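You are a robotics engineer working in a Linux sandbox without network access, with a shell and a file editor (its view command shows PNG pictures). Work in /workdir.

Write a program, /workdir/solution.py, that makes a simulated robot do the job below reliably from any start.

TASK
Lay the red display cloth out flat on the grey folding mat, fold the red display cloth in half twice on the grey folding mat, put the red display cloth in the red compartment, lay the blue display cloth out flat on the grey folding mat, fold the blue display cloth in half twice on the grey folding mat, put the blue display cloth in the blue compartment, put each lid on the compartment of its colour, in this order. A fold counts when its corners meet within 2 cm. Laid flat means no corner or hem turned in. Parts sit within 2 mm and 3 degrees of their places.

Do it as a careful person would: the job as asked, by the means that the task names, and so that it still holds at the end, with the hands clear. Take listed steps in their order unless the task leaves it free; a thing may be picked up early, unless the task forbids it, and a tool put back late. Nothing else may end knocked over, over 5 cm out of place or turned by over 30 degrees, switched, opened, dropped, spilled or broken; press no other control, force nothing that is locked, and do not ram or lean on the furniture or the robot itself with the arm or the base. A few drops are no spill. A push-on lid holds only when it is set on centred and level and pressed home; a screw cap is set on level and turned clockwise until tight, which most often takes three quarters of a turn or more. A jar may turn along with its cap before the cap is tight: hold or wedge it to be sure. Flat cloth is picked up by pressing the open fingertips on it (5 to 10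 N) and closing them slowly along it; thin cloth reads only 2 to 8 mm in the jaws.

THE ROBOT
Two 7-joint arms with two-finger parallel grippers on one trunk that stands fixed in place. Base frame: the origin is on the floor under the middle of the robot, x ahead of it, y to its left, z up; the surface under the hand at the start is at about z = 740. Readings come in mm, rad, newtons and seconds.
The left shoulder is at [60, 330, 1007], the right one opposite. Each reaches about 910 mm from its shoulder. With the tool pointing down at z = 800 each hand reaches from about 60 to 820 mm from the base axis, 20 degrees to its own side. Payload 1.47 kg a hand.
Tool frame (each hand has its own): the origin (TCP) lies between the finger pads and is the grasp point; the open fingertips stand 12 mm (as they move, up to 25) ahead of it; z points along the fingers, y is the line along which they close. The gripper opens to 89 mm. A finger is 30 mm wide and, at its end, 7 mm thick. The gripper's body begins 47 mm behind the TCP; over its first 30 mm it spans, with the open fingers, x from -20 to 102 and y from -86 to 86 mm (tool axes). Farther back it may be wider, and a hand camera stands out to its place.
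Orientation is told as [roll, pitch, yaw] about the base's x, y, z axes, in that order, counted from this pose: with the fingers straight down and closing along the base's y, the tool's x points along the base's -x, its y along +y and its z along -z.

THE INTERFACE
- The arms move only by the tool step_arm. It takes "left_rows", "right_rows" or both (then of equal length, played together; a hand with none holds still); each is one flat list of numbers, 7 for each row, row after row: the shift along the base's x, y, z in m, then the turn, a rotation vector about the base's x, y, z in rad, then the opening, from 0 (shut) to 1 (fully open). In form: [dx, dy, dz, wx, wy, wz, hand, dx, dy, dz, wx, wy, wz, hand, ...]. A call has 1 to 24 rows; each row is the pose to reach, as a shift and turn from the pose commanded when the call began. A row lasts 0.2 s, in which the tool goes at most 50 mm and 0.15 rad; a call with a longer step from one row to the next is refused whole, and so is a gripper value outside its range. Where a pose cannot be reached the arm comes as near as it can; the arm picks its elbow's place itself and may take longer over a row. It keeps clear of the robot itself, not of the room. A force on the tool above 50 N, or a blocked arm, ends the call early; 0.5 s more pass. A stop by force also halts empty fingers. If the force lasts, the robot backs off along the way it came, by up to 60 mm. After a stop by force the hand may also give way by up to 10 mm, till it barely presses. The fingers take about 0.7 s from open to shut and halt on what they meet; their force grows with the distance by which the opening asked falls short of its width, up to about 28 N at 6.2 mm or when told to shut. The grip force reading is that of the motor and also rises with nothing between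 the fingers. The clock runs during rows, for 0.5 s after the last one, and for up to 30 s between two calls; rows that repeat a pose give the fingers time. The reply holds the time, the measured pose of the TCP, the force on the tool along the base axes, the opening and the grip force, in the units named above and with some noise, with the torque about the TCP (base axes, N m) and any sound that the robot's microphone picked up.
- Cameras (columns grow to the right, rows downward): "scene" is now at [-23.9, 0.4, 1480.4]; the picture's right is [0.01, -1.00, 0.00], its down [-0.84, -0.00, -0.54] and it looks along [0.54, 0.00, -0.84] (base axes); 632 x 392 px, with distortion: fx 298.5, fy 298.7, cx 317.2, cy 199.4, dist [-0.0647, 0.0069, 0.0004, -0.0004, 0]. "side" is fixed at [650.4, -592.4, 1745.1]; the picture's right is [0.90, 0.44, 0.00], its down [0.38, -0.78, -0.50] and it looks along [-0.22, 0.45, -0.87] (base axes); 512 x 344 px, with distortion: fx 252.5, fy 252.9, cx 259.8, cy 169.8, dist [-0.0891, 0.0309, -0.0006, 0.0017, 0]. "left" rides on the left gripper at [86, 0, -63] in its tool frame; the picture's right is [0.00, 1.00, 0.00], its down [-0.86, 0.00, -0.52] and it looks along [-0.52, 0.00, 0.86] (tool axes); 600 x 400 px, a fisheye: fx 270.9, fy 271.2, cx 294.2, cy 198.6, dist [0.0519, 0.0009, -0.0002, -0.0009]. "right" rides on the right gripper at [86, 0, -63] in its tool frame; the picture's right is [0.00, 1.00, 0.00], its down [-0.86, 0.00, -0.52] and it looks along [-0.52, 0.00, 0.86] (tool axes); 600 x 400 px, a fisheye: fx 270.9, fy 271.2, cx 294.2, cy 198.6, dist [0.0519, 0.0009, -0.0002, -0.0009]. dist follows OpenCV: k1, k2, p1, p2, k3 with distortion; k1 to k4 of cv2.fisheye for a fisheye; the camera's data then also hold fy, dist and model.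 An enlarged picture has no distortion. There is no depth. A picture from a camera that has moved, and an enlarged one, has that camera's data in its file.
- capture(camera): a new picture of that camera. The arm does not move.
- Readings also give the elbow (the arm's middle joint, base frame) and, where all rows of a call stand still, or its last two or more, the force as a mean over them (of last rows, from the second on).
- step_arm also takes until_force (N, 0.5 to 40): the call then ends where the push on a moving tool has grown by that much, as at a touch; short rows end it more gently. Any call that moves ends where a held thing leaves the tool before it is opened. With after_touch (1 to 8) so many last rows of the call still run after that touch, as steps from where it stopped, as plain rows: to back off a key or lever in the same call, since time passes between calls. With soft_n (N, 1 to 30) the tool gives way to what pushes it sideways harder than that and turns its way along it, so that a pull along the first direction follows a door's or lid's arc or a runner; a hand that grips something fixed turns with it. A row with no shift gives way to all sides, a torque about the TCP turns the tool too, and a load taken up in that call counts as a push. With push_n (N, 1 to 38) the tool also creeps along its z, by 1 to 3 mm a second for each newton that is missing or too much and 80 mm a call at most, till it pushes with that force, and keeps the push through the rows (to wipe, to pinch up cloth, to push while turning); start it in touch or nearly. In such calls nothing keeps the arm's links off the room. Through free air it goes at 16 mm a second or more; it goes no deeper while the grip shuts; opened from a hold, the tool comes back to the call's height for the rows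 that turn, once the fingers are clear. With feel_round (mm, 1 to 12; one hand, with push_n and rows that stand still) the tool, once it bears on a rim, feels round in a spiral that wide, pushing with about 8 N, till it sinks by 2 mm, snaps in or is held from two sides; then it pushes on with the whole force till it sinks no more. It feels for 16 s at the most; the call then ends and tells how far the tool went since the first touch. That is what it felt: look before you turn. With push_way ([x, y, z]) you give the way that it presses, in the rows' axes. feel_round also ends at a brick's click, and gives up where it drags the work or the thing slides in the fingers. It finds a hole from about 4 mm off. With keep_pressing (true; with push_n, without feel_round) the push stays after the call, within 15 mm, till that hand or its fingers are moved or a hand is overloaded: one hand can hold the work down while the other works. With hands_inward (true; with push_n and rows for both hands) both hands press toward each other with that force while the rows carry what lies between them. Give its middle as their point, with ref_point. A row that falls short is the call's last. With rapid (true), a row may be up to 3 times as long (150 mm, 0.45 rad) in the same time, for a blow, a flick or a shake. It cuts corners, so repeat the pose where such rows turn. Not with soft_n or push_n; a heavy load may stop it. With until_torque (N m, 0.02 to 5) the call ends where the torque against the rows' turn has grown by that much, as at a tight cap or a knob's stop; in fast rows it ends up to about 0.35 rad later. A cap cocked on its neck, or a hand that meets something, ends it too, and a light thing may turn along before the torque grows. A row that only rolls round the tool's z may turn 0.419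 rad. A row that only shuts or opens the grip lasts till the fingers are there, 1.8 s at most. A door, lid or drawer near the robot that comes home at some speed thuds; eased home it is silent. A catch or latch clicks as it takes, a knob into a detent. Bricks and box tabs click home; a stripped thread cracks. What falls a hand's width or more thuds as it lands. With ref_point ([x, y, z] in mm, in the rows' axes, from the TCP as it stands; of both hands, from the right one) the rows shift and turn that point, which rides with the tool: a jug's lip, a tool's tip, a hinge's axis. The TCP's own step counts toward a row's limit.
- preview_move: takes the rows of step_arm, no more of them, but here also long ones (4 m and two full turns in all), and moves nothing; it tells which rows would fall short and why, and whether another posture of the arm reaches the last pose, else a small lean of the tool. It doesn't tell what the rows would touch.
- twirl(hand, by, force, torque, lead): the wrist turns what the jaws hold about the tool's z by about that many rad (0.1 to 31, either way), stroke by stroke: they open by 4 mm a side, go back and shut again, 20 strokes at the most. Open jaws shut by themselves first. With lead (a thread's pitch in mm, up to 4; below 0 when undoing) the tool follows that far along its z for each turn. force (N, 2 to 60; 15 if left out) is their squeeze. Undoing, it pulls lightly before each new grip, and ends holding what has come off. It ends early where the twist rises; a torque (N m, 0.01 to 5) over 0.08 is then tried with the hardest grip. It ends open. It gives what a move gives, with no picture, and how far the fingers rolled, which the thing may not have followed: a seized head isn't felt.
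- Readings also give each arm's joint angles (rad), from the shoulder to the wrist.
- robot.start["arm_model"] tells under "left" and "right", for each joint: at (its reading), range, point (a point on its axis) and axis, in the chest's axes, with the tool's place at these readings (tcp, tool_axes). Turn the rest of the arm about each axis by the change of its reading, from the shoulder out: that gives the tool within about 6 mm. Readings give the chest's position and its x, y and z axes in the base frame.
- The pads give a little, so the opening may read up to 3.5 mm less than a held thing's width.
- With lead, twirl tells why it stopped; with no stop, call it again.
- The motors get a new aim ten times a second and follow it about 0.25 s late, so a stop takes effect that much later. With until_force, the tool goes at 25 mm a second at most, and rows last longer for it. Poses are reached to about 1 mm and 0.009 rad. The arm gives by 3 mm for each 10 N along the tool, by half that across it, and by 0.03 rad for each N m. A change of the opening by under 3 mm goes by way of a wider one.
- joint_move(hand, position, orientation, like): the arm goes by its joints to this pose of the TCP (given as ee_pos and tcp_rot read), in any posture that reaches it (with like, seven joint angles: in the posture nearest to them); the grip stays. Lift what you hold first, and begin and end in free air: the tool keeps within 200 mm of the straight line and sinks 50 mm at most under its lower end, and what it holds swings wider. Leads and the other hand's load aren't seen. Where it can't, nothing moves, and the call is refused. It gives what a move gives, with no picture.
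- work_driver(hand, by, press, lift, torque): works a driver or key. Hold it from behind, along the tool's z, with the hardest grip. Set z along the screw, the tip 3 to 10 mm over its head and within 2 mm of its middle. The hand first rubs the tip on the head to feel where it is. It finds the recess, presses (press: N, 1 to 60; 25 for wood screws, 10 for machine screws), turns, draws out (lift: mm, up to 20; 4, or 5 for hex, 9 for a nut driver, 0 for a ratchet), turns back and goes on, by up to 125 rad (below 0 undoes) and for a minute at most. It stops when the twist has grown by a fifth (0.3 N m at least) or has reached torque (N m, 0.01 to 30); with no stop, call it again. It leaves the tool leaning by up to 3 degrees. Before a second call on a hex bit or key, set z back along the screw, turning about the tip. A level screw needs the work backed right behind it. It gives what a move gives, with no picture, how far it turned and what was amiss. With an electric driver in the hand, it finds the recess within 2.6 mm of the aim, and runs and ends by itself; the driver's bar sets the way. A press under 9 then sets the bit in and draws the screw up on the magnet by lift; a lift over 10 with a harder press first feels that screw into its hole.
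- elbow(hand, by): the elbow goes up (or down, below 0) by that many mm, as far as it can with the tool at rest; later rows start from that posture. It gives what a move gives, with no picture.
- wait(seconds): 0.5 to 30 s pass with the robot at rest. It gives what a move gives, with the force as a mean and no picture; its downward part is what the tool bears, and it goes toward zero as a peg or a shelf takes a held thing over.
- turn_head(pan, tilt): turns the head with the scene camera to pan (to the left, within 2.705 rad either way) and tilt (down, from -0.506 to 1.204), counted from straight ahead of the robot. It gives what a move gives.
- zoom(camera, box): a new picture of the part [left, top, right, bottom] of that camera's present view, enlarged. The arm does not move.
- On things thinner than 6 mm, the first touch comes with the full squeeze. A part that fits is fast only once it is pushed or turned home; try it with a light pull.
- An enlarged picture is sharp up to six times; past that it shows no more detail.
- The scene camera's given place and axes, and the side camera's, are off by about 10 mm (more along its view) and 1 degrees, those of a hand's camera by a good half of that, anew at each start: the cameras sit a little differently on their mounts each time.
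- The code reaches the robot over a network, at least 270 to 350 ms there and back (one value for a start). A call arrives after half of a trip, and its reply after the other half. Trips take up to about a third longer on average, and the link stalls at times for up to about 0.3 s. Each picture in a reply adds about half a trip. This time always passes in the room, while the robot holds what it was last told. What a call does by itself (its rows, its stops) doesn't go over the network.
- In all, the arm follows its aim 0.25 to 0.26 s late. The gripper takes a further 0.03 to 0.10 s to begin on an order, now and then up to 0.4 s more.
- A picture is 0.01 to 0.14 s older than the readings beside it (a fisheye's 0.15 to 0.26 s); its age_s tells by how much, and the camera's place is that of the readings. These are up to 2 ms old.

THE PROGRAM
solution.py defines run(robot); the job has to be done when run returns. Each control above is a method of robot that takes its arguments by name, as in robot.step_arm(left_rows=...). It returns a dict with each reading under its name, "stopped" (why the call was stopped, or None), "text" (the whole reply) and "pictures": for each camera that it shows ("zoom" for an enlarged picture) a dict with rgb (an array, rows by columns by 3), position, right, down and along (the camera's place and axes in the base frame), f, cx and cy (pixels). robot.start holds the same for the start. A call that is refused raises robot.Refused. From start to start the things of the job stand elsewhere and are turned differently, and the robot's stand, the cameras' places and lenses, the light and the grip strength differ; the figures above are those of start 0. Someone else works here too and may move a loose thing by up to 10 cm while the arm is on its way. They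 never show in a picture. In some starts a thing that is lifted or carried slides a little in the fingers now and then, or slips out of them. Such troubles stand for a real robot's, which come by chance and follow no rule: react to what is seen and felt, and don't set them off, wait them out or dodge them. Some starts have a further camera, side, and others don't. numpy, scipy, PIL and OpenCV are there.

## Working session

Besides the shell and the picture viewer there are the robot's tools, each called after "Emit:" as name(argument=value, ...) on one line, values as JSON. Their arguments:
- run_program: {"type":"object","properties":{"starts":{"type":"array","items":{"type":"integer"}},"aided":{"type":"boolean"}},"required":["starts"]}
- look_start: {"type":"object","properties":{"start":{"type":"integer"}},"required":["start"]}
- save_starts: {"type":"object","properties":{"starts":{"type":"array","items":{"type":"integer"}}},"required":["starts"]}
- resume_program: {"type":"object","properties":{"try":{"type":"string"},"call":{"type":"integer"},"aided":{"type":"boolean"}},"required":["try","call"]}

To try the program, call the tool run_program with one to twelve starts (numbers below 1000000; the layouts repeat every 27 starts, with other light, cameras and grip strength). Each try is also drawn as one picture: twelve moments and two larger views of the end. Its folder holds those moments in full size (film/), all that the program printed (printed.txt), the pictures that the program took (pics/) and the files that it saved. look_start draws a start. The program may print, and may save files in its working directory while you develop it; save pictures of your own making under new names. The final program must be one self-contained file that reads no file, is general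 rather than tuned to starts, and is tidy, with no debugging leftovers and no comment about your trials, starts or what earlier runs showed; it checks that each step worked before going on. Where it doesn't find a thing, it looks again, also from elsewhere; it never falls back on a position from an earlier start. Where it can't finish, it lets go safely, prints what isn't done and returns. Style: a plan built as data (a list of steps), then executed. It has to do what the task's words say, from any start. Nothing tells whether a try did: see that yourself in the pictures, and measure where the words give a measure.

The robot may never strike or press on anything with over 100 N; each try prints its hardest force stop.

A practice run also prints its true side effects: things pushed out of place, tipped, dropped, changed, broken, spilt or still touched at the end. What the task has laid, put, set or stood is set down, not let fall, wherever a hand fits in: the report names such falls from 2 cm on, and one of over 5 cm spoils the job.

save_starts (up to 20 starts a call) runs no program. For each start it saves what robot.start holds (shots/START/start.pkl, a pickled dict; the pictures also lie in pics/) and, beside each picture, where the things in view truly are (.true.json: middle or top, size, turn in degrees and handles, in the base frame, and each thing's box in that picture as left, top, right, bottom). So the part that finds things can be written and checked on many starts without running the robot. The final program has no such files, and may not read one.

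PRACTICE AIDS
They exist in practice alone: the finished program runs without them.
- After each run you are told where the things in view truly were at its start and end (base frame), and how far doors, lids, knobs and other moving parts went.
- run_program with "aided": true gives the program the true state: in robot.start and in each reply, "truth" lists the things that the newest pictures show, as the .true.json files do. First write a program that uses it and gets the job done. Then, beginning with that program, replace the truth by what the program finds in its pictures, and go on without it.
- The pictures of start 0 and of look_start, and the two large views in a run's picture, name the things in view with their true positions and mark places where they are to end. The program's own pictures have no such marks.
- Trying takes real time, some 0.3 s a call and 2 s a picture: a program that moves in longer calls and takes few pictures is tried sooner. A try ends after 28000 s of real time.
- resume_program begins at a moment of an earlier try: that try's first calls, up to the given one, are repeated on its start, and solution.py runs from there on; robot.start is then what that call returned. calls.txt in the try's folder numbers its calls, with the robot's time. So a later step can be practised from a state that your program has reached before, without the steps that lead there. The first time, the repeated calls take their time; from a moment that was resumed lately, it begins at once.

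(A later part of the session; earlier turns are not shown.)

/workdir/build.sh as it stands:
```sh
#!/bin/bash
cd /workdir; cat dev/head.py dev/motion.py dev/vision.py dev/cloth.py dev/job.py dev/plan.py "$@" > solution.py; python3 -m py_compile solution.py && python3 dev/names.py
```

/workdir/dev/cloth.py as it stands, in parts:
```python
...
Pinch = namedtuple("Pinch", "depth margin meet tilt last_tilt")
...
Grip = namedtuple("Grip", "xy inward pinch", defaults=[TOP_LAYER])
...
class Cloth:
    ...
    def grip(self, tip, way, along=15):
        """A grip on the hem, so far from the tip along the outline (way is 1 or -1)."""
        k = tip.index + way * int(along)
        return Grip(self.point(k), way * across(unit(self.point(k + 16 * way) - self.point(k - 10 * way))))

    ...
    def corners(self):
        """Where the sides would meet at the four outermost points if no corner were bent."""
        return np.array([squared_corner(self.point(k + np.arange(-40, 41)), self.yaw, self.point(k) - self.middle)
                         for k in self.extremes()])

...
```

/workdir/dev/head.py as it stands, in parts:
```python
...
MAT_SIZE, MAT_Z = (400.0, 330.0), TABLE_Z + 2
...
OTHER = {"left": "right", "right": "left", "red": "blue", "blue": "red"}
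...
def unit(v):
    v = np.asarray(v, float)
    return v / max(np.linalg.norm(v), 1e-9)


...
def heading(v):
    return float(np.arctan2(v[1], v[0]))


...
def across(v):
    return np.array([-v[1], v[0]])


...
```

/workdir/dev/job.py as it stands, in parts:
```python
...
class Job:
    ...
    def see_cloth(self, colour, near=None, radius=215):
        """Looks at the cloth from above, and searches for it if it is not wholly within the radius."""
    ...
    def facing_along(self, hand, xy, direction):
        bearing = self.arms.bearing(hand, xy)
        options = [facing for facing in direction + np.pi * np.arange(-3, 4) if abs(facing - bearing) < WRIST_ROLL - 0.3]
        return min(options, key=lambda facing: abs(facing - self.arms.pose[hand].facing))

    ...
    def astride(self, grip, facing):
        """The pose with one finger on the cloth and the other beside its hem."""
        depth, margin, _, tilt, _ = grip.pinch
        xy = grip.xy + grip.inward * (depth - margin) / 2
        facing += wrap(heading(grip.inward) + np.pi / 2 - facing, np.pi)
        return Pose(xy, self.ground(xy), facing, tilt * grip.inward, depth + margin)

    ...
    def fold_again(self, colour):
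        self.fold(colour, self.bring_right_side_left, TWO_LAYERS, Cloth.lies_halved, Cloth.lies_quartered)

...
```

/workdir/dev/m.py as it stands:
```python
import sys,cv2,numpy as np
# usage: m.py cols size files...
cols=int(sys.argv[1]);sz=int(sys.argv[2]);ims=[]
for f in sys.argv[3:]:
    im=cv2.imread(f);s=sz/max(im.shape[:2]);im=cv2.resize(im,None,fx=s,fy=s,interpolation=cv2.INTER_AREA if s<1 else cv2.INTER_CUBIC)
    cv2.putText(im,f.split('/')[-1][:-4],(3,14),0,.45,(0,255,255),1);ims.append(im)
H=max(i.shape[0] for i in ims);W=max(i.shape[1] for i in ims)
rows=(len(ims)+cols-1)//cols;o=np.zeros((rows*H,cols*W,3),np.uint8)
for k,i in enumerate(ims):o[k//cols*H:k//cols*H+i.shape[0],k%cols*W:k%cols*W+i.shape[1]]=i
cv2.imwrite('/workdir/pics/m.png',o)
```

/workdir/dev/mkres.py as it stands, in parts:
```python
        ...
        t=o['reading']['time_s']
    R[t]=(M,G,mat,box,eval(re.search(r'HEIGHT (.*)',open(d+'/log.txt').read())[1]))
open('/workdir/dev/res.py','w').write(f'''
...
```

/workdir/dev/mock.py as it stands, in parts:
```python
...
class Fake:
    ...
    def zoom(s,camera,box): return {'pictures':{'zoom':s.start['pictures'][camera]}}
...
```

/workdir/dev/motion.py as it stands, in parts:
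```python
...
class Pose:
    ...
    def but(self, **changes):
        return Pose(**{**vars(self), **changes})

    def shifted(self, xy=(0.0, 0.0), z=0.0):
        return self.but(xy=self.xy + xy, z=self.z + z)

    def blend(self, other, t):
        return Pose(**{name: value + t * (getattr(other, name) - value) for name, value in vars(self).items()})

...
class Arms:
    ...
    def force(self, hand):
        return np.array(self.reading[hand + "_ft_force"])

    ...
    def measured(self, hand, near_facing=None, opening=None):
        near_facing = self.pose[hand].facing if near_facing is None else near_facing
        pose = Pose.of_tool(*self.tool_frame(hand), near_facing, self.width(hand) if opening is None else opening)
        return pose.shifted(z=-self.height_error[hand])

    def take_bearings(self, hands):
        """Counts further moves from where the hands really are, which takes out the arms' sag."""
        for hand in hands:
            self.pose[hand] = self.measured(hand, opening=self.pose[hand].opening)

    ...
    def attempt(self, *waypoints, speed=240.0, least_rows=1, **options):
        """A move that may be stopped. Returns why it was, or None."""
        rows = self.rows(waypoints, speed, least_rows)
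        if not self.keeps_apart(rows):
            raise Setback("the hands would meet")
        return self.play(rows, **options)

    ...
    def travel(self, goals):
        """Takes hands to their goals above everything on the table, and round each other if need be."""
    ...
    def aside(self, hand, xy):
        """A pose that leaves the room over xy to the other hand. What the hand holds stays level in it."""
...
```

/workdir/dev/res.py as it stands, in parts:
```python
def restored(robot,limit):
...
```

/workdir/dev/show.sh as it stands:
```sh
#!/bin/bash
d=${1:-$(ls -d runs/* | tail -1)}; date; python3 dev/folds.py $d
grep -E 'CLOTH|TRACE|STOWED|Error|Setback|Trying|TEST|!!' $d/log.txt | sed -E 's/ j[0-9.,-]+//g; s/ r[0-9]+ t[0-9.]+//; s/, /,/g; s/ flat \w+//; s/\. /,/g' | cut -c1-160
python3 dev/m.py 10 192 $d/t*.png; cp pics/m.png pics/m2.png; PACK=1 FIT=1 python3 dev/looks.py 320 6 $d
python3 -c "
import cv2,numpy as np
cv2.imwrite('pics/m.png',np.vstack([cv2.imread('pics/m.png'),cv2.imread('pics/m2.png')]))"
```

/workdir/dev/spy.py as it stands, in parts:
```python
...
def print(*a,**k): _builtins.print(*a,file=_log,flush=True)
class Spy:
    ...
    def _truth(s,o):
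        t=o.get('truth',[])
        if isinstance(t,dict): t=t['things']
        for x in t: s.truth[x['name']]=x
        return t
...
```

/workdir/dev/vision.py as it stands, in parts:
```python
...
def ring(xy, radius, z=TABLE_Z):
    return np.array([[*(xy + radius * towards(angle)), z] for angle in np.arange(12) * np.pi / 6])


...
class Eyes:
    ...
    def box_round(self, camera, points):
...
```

```bash
cd /workdir; cat > dev/lib8.py <<'EOF'
from scipy.spatial.distance import pdist
def C(r,colour='red'): return np.array(r.truth[colour+' display cloth']['own_corners'])
def trial(j,r,grip,press,steps,hand='right',high=205,reach=177):
    a=j.arms;p=j.astride(grip,j.facing_along(hand,grip.xy,heading(grip.inward)+np.pi/2));P=grip.pinch;n=grip.inward
    a.travel({OTHER[hand]:a.aside(OTHER[hand],p.xy),hand:p.shifted(z=24)});a.take_bearings([hand])
    pr=p.shifted(z=-press);met=pr.shifted(n*pr.opening*(P.meet-.5)).but(opening=3.3,lean=n*P.last_tilt)
    def tr(tag=''):
        o=r._r.zoom(camera=hand,box=[134,60,454,380]);r._truth(o);m=a.measured(hand);s=(m.xy-grip.xy)@n
        r.k=vars(r).get('k',0)+1;cv2.imwrite('t%03d.png'%r.k,o['pictures']['zoom']['rgb'][:,:,::-1])
        print('   TEST%d %s pads %.0f..%.0f z%.0f F%.0f Q%.0f|'%(r.k,tag,s-m.opening/2,s+m.opening/2,m.z-MAT_Z,a.force(hand)[2],pdist(C(r)).max()),*('%.0f,%.0f,%d'%((q[:2]-grip.xy)@n,(q[:2]-grip.xy)@across(n),q[2]-MAT_Z) for q in C(r)))
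    if steps:
        a.attempt(({hand:pr},4));tr()
        for t in(.35,.7): a.attempt(({hand:pr.blend(met,t)},4));tr()
        a.attempt(({hand:met},4))
    else: a.attempt(({hand:pr},4),({hand:met},12))
    shut=met.but(opening=0).shifted(z=1)
    if a.attempt(({hand:shut},2)): a.attempt(({hand:shut},2))
    tr('shut');up=shut.shifted(n*15).but(z=MAT_Z+45,lean=(0,0));a.attempt({hand:shut.shifted(n*6).but(z=MAT_Z+20)},{hand:up},speed=80);tr('up')
    end=up.but(xy=grip.xy+n*P.depth*.75,z=MAT_Z+12)
    if C(r)[:,2].min()>MAT_Z+25:
        a.attempt({hand:up.but(xy=grip.xy+n*reach*.7,z=MAT_Z+high*.55)},{hand:up.but(xy=grip.xy+n*reach,z=MAT_Z+high)},speed=120);tr('hang')
        cv2.imwrite('t%03db.png'%r.k,r._r.zoom(camera='scene',box=j.eyes.box_round('scene',ring(a.pose[hand].xy,130,MAT_Z+130)))['pictures']['zoom']['rgb'][:,:,::-1])
        L=reach-P.depth*.75
        a.attempt(*({hand:up.but(xy=grip.xy+n*(reach-L*np.sin(t)*k),z=MAT_Z+10+L*np.cos(t)*k)} for t,k in((0,1),(.4,.9),(.8,.9),(1.2,.95))),speed=100)
    a.attempt({hand:end},speed=80)
    o=a.pose[hand].but(opening=30);a.attempt(({hand:o.shifted(z=1)},4),({hand:o.shifted(-8*n,50)},3));tr('free')
def tip(c,P):
    K=c.corners();n=unit(K[1]-K[3]);return Grip(K[3]+n*((c.outline-K[3])@n).min(),n,P)
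EOF
cat > dev/exp8.py <<'EOF'
def run(robot):
    r,j=restored(robot,600);see=lambda:j.see_cloth('red',j.cloth.middle,150)
    try:
        c=j.see_cloth('red',j.work.xy)
        for P in(Pinch(52,6,.8,.06,.08),Pinch(52,6,.6,.06,.08)):
            trial(j,r,tip(c,P),6,True);c=see()
    except BaseException: print(_tb.format_exc())
EOF
./build.sh dev/spy.py dev/res.py dev/lib8.py dev/exp8.py
```

```text
(no output)
```

Emit:
resume_program(try="023_start26", call=116, aided=true)

```text
start 26: the program ran to its end; ended at 377 s after 44 calls; force stops 0; side effects: none; picture: runs/024_start26/film.png
truly, at the start (base frame, mm): red display cloth middle [485.0, 303.0, 764.0], its own corners [[514.0, 314.0, 742.0], [538.0, 260.0, 751.0], [522.0, 219.0, 741.0], [513.0, 370.0, 772.0]], 20% lying open; grey folding mat top [540.0, -14.0, 742.0], turned -90.0 degrees; red compartment top [437.0, -297.0, 746.0], turned -90.0 degrees; blue display cloth middle [688.0, 247.0, 763.0], its own corners [[675.0, 270.0, 741.0], [678.0, 334.0, 763.0], [727.0, 329.0, 741.0], [645.0, 180.0, 765.0]], 19% lying open; blue compartment top [613.0, -297.0, 746.0], turned -90.0 degrees; red box lid middle [819.0, -531.0, 756.0], turned 31.0 degrees; blue box lid middle [471.0, -551.0, 756.0], turned 23.0 degrees; cloth box middle [525.0, -297.0, 762.0], turned -90.0 degrees
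truly, at the end (base frame, mm): red display cloth middle [440.0, 0.0, 745.0], its own corners [[378.0, 131.0, 758.0], [559.0, 125.0, 749.0], [552.0, -131.0, 743.0], [408.0, -118.0, 745.0]], 80% lying open; grey folding mat top [540.0, -14.0, 742.0], turned -90.0 degrees; red compartment top [436.0, -274.0, 746.0], turned -89.0 degrees; blue display cloth middle [688.0, 247.0, 763.0], its own corners [[675.0, 270.0, 741.0], [678.0, 334.0, 763.0], [727.0, 329.0, 741.0], [645.0, 180.0, 765.0]], 19% lying open; blue compartment top [612.0, -270.0, 746.0], turned -89.0 degrees; red box lid middle [819.0, -531.0, 756.0], turned 31.0 degrees; blue box lid middle [471.0, -551.0, 756.0], turned 23.0 degrees; cloth box middle [524.0, -272.0, 762.0], turned -89.0 degrees
```

```bash
cd /workdir; dev/show.sh
```

```text
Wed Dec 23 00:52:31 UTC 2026
26 . . .
   CLOTH red spread 0.84 sides [205,256,219,259.] cut [1,2,1,3.] TRUE 0.8 755.0 [[393,115,744],[574,109,749],[564,-145,743],[413,-139,745]]
   TEST1  pads -10..49 z-1 F12 Q313| 21,29,2 140,167,7 332,0,1 232,-113,3
   TEST2  pads 3..41 z-0 F10 Q312| 17,31,11 137,168,7 327,-1,1 224,-110,3
   TEST3  pads 23..41 z-0 F12 Q298| 31,31,20 136,169,7 326,-2,1 223,-110,3
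   TEST4 shut pads 38..42 z1 F14 Q293| 38,36,18 136,169,7 326,-2,1 224,-111,3
   TEST5 up pads 54..57 z42 F-1 Q293| 55,32,59 133,166,7 326,-2,1 224,-112,3
   TEST6 free pads 16..46 z59 F-0 Q313| 15,30,3 133,167,7 326,-2,1 224,-112,3
   CLOTH red spread 0.84 sides [205,257,217,259.] cut [ 1, 2, 1,12.] TRUE 0.79 757.0 [[389,121,745],[570,114,749],[559,-142,743],[409,-131,745]]
   TEST7  pads -10..49 z-1 F8 Q315| 10,27,7 129,166,7 323,-1,1 222,-112,3
   TEST8  pads -0..38 z-0 F8 Q313| 6,28,15 126,165,7 318,0,1 218,-102,3
   TEST9  pads 16..34 z-0 F8 Q293| 24,26,23 122,166,7 316,-1,1 214,-99,3
   TEST10 shut pads 26..30 z1 F10 Q288| 26,27,31 116,165,7 311,0,1 213,-97,3
   TEST11 up pads 40..43 z44 F-0 Q281| 41,23,75 112,162,7 310,1,1 212,-100,3
   TEST12 free pads 14..44 z62 F0 Q315| -3,25,16 113,164,7 310,1,1 211,-105,3
   CLOTH red spread 0.83 sides [201,257,215,262.] cut [ 5, 2, 2,14.] TRUE 0.8 760.0 [[378,131,758],[559,125,749],[552,-131,743],[408,-118,745]]
```

View /workdir/pics/m.png

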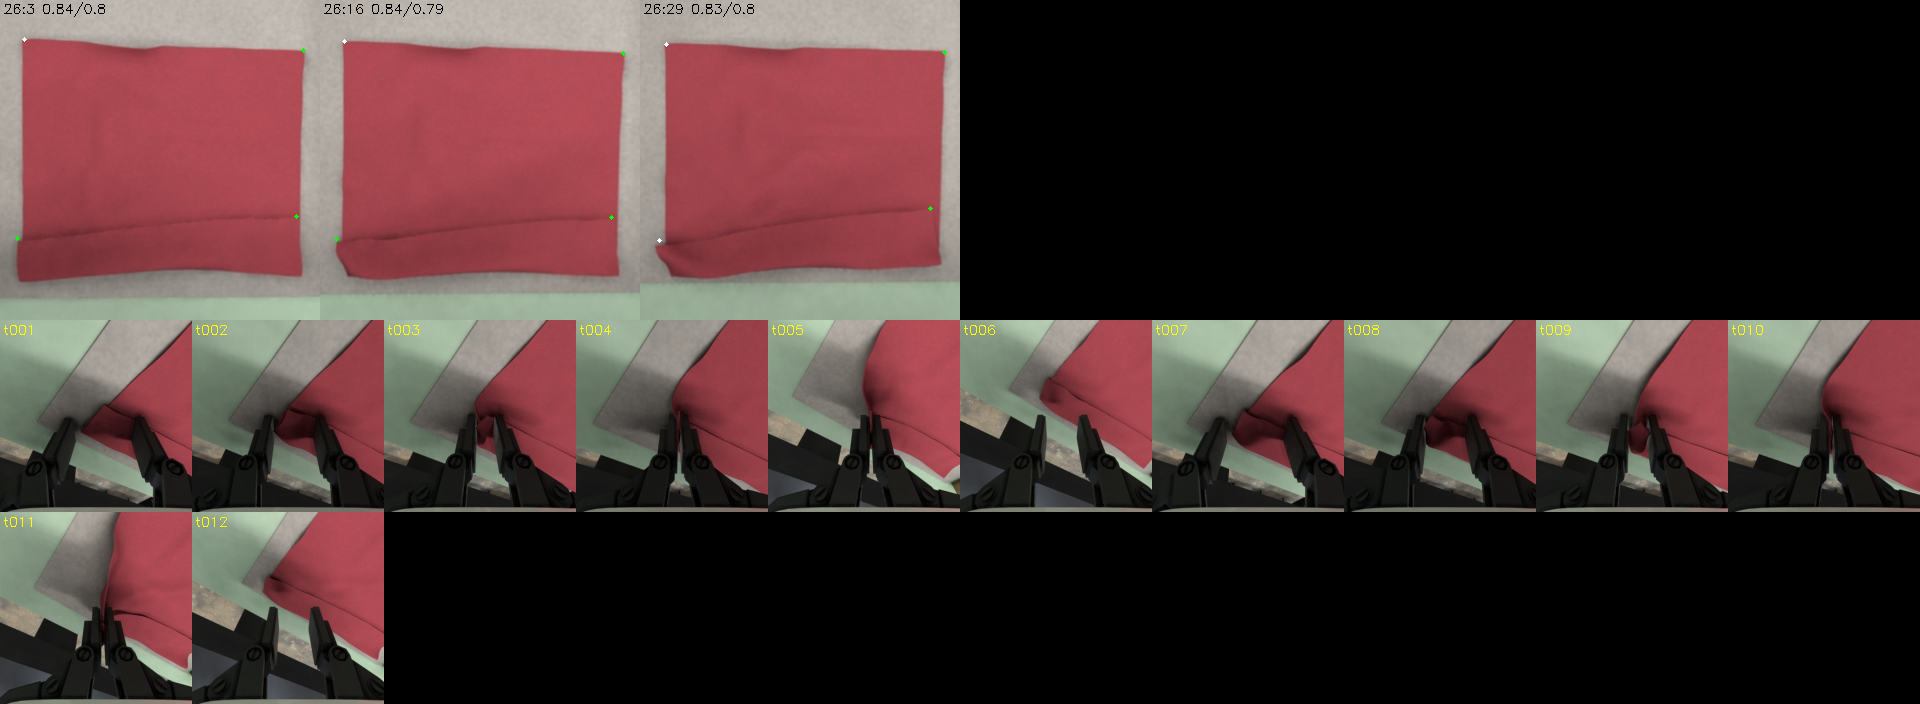

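```bash
cd /workdir; sed -i "s|R\[t\]=(M,G,mat,box,eval(re.search(r'HEIGHT (.\*)',open(d+'/log.txt').read())\[1\]))|R[t]=(M,G,mat,box,{h:v+.37*(d<'runs/020') for h,v in eval(re.search(r'HEIGHT (.*)',open(d+'/log.txt').read())[1]).items()})|" dev/mkres.py; grep -c '.37' dev/mkres.py; python3 dev/mkres.py runs/023_start26:116 runs/018_start14:82 runs/010_start4:141
cat > dev/exp8.py <<'EOF'
def run(robot):
    r,j=restored(robot,600);see=lambda:j.see_cloth('red',j.cloth.middle,150)
    try:
        c=j.see_cloth('red',j.work.xy);j.fold_again('red');c=j.cloth
        for P in(Pinch(52,6,.8,.06,.08),Pinch(52,6,.6,.06,.08)):
            trial(j,r,tip(c,P),6,True);c=see()
    except BaseException: print(_tb.format_exc())
EOF
./build.sh dev/spy.py dev/res.py dev/lib8.py dev/exp8.py
```

```text
1
[320.2, 227.5, 383.0]
```

Emit:
resume_program(try="018_start14", call=82, aided=true)

```text
start 14: the program ran to its end; ended at 334 s after 61 calls; force stops 0; side effects: none; picture: runs/025_start14/film.png
truly, at the start (base frame, mm): red display cloth middle [364.0, 158.0, 758.0], its own corners [[410.0, 174.0, 743.0], [441.0, 124.0, 753.0], [321.0, 41.0, 744.0], [348.0, 232.0, 761.0]], 27% lying open; grey folding mat top [440.0, -114.0, 742.0], turned -90.0 degrees; red compartment top [337.0, -397.0, 746.0], turned -90.0 degrees; blue display cloth middle [606.0, 197.0, 759.0], its own corners [[587.0, 214.0, 742.0], [613.0, 260.0, 742.0], [709.0, 243.0, 743.0], [636.0, 126.0, 741.0]], 22% lying open; blue compartment top [513.0, -397.0, 746.0], turned -90.0 degrees; red box lid middle [589.0, -642.0, 756.0], turned -169.0 degrees; blue box lid middle [351.0, -633.0, 756.0], turned -167.0 degrees; cloth box middle [425.0, -397.0, 762.0], turned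 -90.0 degrees
truly, at the end (base frame, mm): red display cloth middle [413.0, -22.0, 747.0], its own corners [[351.0, 12.0, 743.0], [364.0, 26.0, 755.0], [354.0, 31.0, 756.0], [357.0, 24.0, 749.0]], 26% lying open; grey folding mat top [440.0, -114.0, 742.0], turned -90.0 degrees; red compartment top [337.0, -397.0, 746.0], turned -90.0 degrees; blue display cloth middle [606.0, 197.0, 759.0], its own corners [[587.0, 214.0, 742.0], [613.0, 260.0, 742.0], [709.0, 243.0, 743.0], [636.0, 126.0, 741.0]], 22% lying open; blue compartment top [513.0, -397.0, 746.0], turned -90.0 degrees; red box lid middle [589.0, -642.0, 756.0], turned -169.0 degrees; blue box lid middle [351.0, -633.0, 756.0], turned -167.0 degrees; cloth box middle [425.0, -397.0, 762.0], turned -90.0 degrees
```

```bash
cd /workdir; dev/show.sh
```

```text
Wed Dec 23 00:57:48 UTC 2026
14 3:H16,6 16:Q14/7 29:Q20/15 42:Q23/19
   CLOTH red spread 0.52 sides [128,263,128,258.] cut [2,2,3,4.] TRUE 0.51 757.0 [[364,30,743],[386,-224,743],[389,-219,745],[370,27,757]]
   CLOTH red spread 0.27 sides [131,132,130,132.] cut [2,2,3,4.] TRUE 0.26 765.0 [[364,20,743],[363,23,755],[368,26,755],[365,20,752]]
   TEST1  pads -7..52 z0 F15 Q14| 6,-4,1 3,-1,14 5,3,13 7,-2,10
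   TEST2  pads 8..48 z-0 F13 Q15| 9,-1,1 9,2,14 8,5,15 8,0,11
   TEST3  pads 27..48 z0 F14 Q27| 27,-1,1 27,1,23 27,9,26 28,0,12
   TEST4 shut pads 38..46 z1 F17 Q30| 38,-1,2 37,2,26 39,12,30 39,2,13
   TEST5 up pads 53..60 z43 F-1 Q30| 54,-4,44 54,-1,67 55,6,72 54,-2,55
   TEST6 hang pads 174..182 z203 F-0 Q28| 177,-4,205 176,-2,227 176,6,231 175,-3,214
   TEST7 free pads 17..48 z62 F0 Q20| 11,-12,1 6,-0,15 3,1,14 9,-4,11
   CLOTH red spread 0.27 sides [132,133,130,132.] cut [2,2,4,9.] TRUE 0.26 768.0 [[363,11,743],[367,23,757],[365,26,756],[367,18,753]]
   TEST8  pads -7..53 z0 F14 Q20| 10,-7,1 6,5,15 2,7,14 9,1,11
   TEST9  pads 6..45 z-0 F12 Q20| 7,-5,1 8,7,15 6,10,15 7,2,11
   TEST10  pads 21..42 z0 F12 Q23| 22,-5,2 21,9,20 21,12,18 22,4,12
   TEST11 shut pads 29..36 z1 F14 Q28| 30,-8,6 29,10,24 29,15,23 29,4,14
   TEST12 up pads 42..47 z44 F-1 Q28| 44,-13,49 43,5,66 44,10,66 43,-0,56
   TEST13 hang pads 176..181 z204 F0 Q29| 177,-13,208 176,4,226 177,10,226 176,-2,216
   TEST14 free pads 17..48 z62 F1 Q23| -1,-13,1 1,6,13 -10,4,14 -3,0,7
   CLOTH red spread 0.27 sides [132,132,130,132.] cut [ 2, 3, 3,11.] TRUE 0.26 768.0 [[351,12,743],[364,26,755],[354,31,756],[357,24,749]]
```

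View /workdir/pics/m.png

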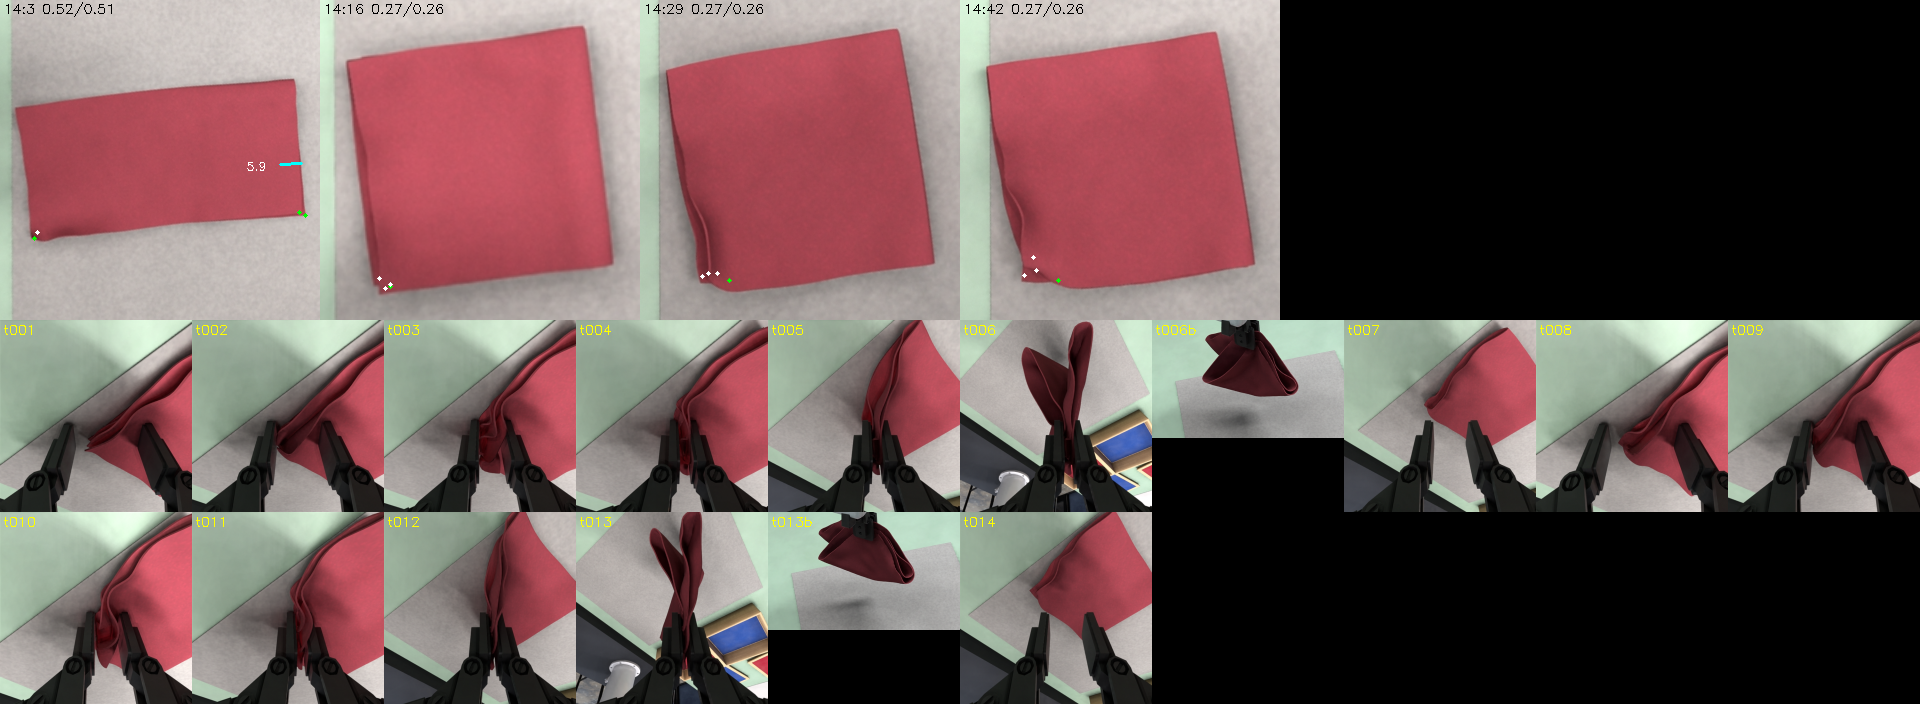

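```bash
cd /workdir; PACK=1 FIT=1 python3 dev/looks.py 190 10 runs/023_start10 runs/023_start11:100-240 runs/023_start15:91-190 runs/023_start27:190-340; grep -h CLOTH runs/023_start15/log.txt | sed -n 7,18p | cut -c14-85
```

```text
spread 0.98 sides [252. 258. 249. 250.] cut [ 1. 13.  2.  4.] TRUE 0.93 
spread 1.00 sides [254. 257. 256. 253.] cut [ 2. 13.  2.  2.] TRUE 0.95 
spread 0.98 sides [253. 258. 254. 247.] cut [ 1. 12.  2.  5.] TRUE 0.94 
spread 0.99 sides [251. 258. 256. 250.] cut [ 2. 12.  2.  2.] TRUE 0.95 
spread 0.99 sides [248. 260. 255. 248.] cut [ 3. 13.  1.  5.] TRUE 0.94 
spread 1.01 sides [255. 260. 257. 251.] cut [ 3. 13.  1.  1.] TRUE 0.96 
spread 0.99 sides [250. 259. 255. 247.] cut [ 3. 12.  2.  3.] TRUE 0.93 
spread 1.00 sides [252. 255. 255. 255.] cut [ 3. 12.  1.  2.] TRUE 0.95 
spread 1.00 sides [254. 259. 253. 250.] cut [ 1. 13.  1.  1.] TRUE 0.95 
spread 1.00 sides [255. 256. 253. 254.] cut [ 2. 12.  2.  1.] TRUE 0.95 
spread 0.99 sides [253. 259. 254. 249.] cut [ 1. 12.  1.  2.] TRUE 0.95 
spread 1.01 sides [255. 257. 254. 253.] cut [ 2. 12.  1.  1.] TRUE 0.96 
```

View /workdir/pics/m.png

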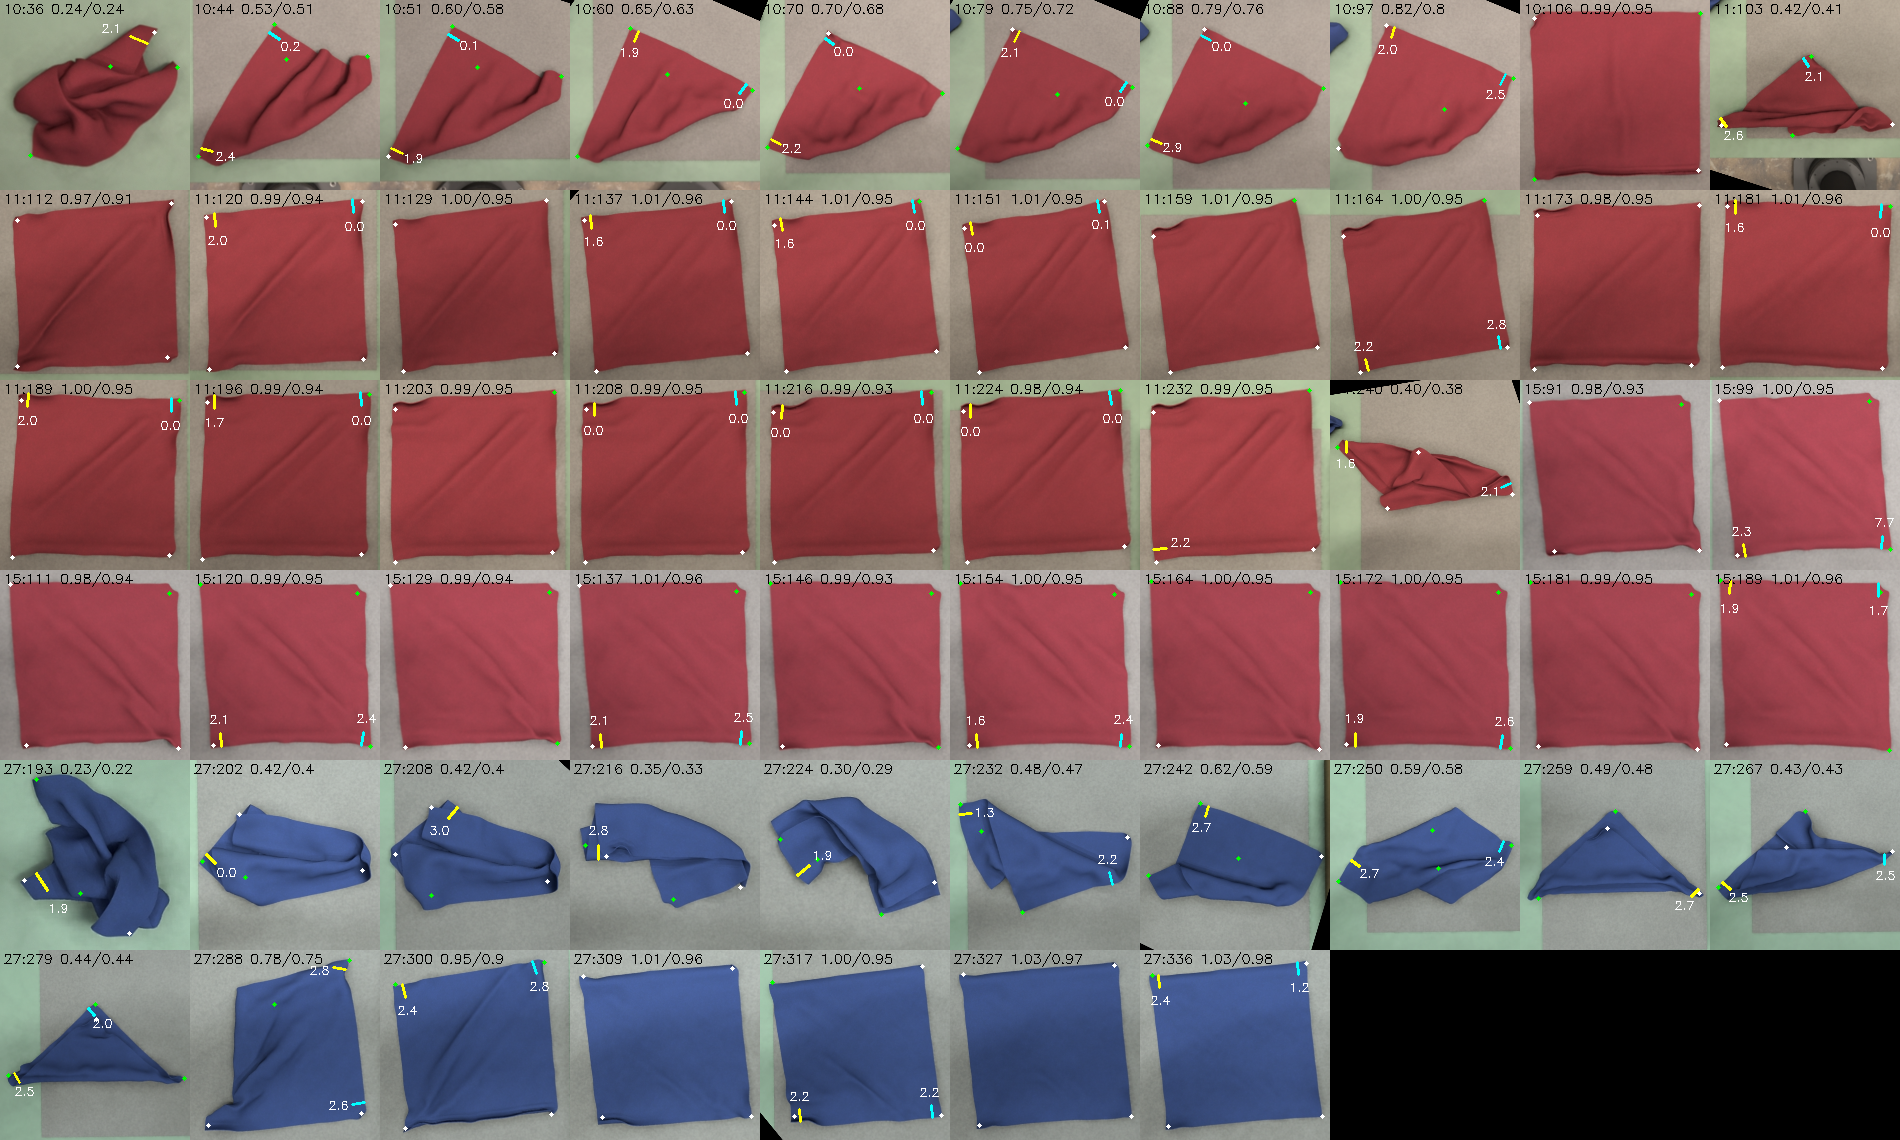

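```bash
cd /workdir; grep -hE 'pinch.*R n1[0-9]' runs/023_start1[01]/log.txt | grep -vE 'w(3|8)[0-9]\.' | sed -E 's/ r[0-9]+ t[0-9.]+//; s/ j[0-9.,-]+//g; s/pinch<//' | awk '{print}' | cut -c1-125 | head -24; grep -E '^#(10[7-9]|11[0-6]) ' runs/023_start10/log.txt | sed -E 's/ r[0-9]+ t[0-9.]+//; s/ j[0-9.,-]+//g' | cut -c1-170;  grep -h 'force' runs/023_start22/log.txt | grep -v '\[2.5\]' | grep -v survey | sed -E 's/ r[0-9]+ t[0-9.]+//; s/ j[0-9.,-]+//g' | cut -c1-220; python3 dev/m.py 5 380 runs/023_start10/p1{06,14,16,18,20}.png
```

```text
#46 lay_flat  | L n16 [461.0,243.3,769.8] F[-2,-3,12] w3.2 g28 | R n16 [649.6,128.4,768.3] F[-1,-2,6] w0.2 g22
#53 lay_flat  | L n16 [462.6,261.2,768.6] F[-2,-1,14] w2.8 g28 | R n16 [661.5,156.9,769.2] F[-2,-2,9] w0.1 g23
#62 lay_flat  | L n16 [691.1,160.2,768.2] F[0,1,2] w3.8 g0 | R n16 [592.0,-38.4,768.2] F[0,-1,2] w2.8 g0 !! stopped in row 14
#72 lay_flat  | L n16 [509.6,282.6,766.0] F[-2,-3,11] w5.2 g5 | R n16 [690.6,175.5,768.9] F[1,0,6] w0.0 g23
#81 lay_flat  | L n16 [728.7,184.7,767.6] F[-2,1,12] w2.1 g8 | R n16 [630.0,-18.6,767.8] F[-2,2,10] w0.0 g15
#90 lay_flat  | L n16 [538.2,294.1,765.9] F[1,-3,13] w7.4 g16 | R n16 [726.0,195.1,767.5] F[-1,0,7] w0.0 g23
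#99 lay_flat  | L n16 [760.4,207.9,767.9] F[-4,0,10] w2.0 g25 | R n16 [674.0,4.4,767.9] F[-3,1,8] w2.5 g22
#41 lay_flat  | L n16 [639.4,269.2,766.2] F[-1,-2,8] w1.5 g28 | R n16 [620.9,-29.3,768.3] F[-2,3,9] w7.7 g18
#52 lay_flat  | L n16 [531.1,292.8,766.0] F[-3,-2,12] w3.8 g4 | R n16 [652.0,126.7,767.9] F[-2,0,8] w0.1 g23
#61 lay_flat  | L n16 [679.6,115.4,768.0] F[0,0,1] w0.1 g23 | R n16 [514.2,-30.1,768.2] F[-2,0,2] w2.4 g28 !! stopped in row 
#78 lay_flat  | L n16 [627.6,268.1,767.5] F[1,0,8] w2.6 g28 | R n16 [562.4,-22.7,768.9] F[2,0,8] w2.4 g9
#96 lay_flat  | L n16 [569.9,270.6,767.5] F[1,0,8] w3.0 g28 | R n16 [609.4,-37.5,767.9] F[0,1,9] w2.1 g28
#105 lay_flat  | L n16 [489.8,306.9,766.8] F[-1,-2,11] w7.4 g20 | R n16 [607.2,145.1,768.5] F[-1,1,9] w2.1 g25
#122 lay_flat  | L n16 [701.8,180.7,767.7] F[-1,0,7] w2.0 g28 | R n16 [721.9,-38.3,768.0] F[-1,1,8] w0.0 g23
#139 fold_over  | L n16 [741.6,208.0,768.0] F[-1,-1,10] w4.8 g5 | R n16 [760.1,-11.3,769.2] F[-3,0,7] w0.0 g23
#146 fold_over  | L n18 [768.3,211.3,768.3] F[-1,0,8] w1.6 g28 | R n18 [791.4,-11.4,768.7] F[0,-2,8] w0.0 g23
#152 fold_over  | L n13 [776.0,212.1,782.7] F[0,1,0] w43.9 g0 | R n13 [804.1,-9.6,790.0] F[0,1,0] w44.3 g0
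#153 fold_over  | L n19 [796.2,215.9,768.7] F[-1,1,7] w0.0 g23 | R n19 [826.8,-5.5,767.6] F[2,-1,6] w0.1 g23
#166 lay_flat  | L n16 [571.4,186.0,767.9] F[1,2,9] w2.2 g28 | R n16 [608.2,-37.5,767.6] F[2,0,6] w2.8 g23
#184 fold_over  | L n16 [724.3,173.7,768.0] F[-1,0,7] w1.6 g28 | R n16 [715.8,-48.0,767.8] F[-1,1,8] w0.0 g23
#191 fold_over  | L n18 [749.8,170.5,768.0] F[-2,-1,8] w2.0 g12 | R n18 [740.4,-53.0,768.4] F[-1,0,8] w0.0 g23
#197 fold_over  | L n12 [756.2,174.3,781.3] F[0,0,0] w44.1 g0 | R n12 [755.4,-54.3,783.6] F[-1,0,-1] w43.7 g0
#198 fold_over  | L n19 [778.4,173.2,771.0] F[-1,-2,11] w2.7 g28 | R n19 [777.2,-53.1,768.9] F[-1,0,6] w0.0 g21
#210 lay_flat  | L n16 [797.0,169.7,768.1] F[-1,0,9] w0.0 g23 | R n16 [810.8,-48.9,769.1] F[0,1,5] w0.0 g21
#107 stroke<smooth_corners  | L n24 [657.9,137.0,897.4] F[0,0,1] w19.2 g0 | R n24 [643.6,-72.0,880.0] F[-1,1,0] w18.6 g0
#108 stroke<smooth_corners  | L n8 [679.7,163.9,800.9] F[0,0,0] w3.6 g0 | R n8 [677.2,-20.7,798.5] F[0,0,0] w3.3 g0
#109 stroke<smooth_corners  | L n17 [695.0,178.9,767.5] F[-2,0,7] w40.1 g1 | R n17 [692.5,-32.3,767.8] F[0,0,3] w39.4 g0
#110 stroke<smooth_corners  | L n2 [691.6,180.3,798.0] F[-1,0,0] w39.4 g0 | R n2 [692.6,-31.4,801.5] F[0,0,0] w39.4 g0
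#111 stroke<smooth_corners  | L n20 [497.6,159.6,796.7] F[1,0,0] w3.8 g0 | R n20 [505.1,-16.1,800.8] F[-1,-1,-1] w4.4 g0
#112 stroke<smooth_corners  | L n17 [485.9,172.7,767.6] F[-1,0,5] w40.2 g1 | R n17 [489.0,-33.1,767.4] F[0,-1,4] w39.7 g0
#113 stroke<smooth_corners  | L n2 [485.6,171.8,802.4] F[-1,0,0] w40.2 g0 | R n2 [489.9,-31.2,802.6] F[1,0,1] w39.7 g0
#114 look_down<see_cloth  | L n10 [545.4,22.0,1063.9] F[0,1,0] w88.7 g0 | R n10 [479.7,-331.2,951.8] F[1,0,0] w88.9 g0
#115 look_down<see_cloth zoom['left'] r345 t
#116 look_down<see_cloth  | L n9 [478.0,375.8,955.7] F[1,0,0] w88.7 g0 | R n9 [488.2,17.7,1065.1] F[0,0,1] w88.9 g0
#230 pinch<lay_flat  | L n16 [292.9,170.2,766.2] F[1,0,0] w32.2 g0 | R n16 [432.3,-127.9,767.7] F[0,1,1] w28.4 g0 !! stops so far: 1,the hardest at 50 N / stopped in row 5 (left hand): the force on the tool passed its li
#231 pinch<lay_flat  | L n7 [294.2,170.2,766.5] F[0,0,0] w10.8 g0 | R n7 [433.5,-127.9,767.4] F[1,-1,1] w10.9 g0 !! stops so far: 2,the hardest at 50 N / stopped in row 2 (left hand): the force on the tool passed its lim[ WARN:0@0.018] global loadsave.cpp:275 findDecoder imread_('runs/023_start10/p114.png'): can't open/read file: check file path/integrity
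Traceback (most recent call last):
  File "/workdir/dev/m.py", line 5, in <module>
    im=cv2.imread(f);s=sz/max(im.shape[:2]);im=cv2.resize(im,None,fx=s,fy=s,interpolation=cv2.INTER_AREA if s<1 else cv2.INTER_CUBIC)
                              ^^^^^^^^
AttributeError: 'NoneType' object has no attribute 'shape'
```

View /workdir/pics/m.png

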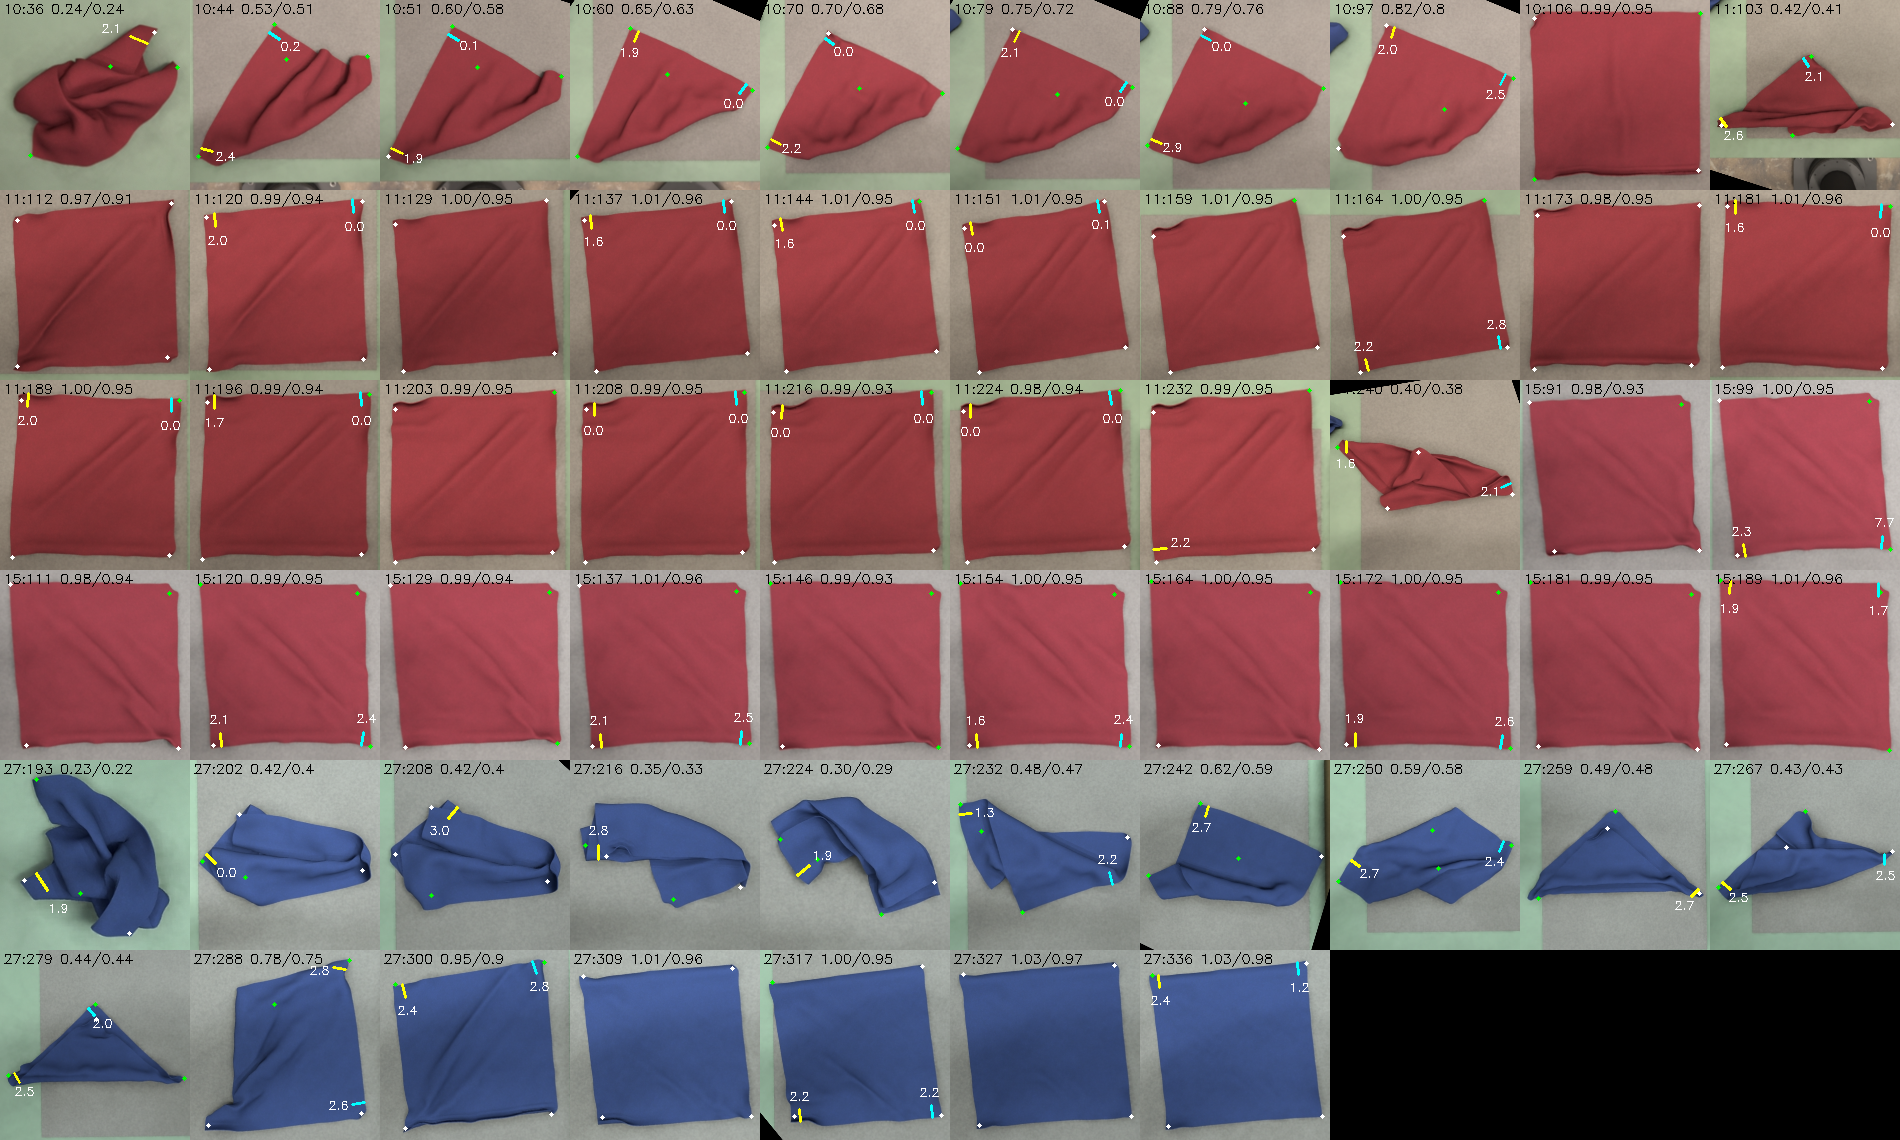

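```bash
cd /workdir; sed -i '2a import os\nif os.path.exists("/workdir/pics/m.png"): os.remove("/workdir/pics/m.png")' dev/m.py; python3 dev/m.py 4 420 $(ls runs/023_start10/p1*.png | sed -n 2,4p) $(ls runs/023_start10/film/* | tail -1); ls runs/023_start10/film/ | tail -4
```

```text
08_291s.png
09_321s.png
10_343s.png
11_360s.png
```

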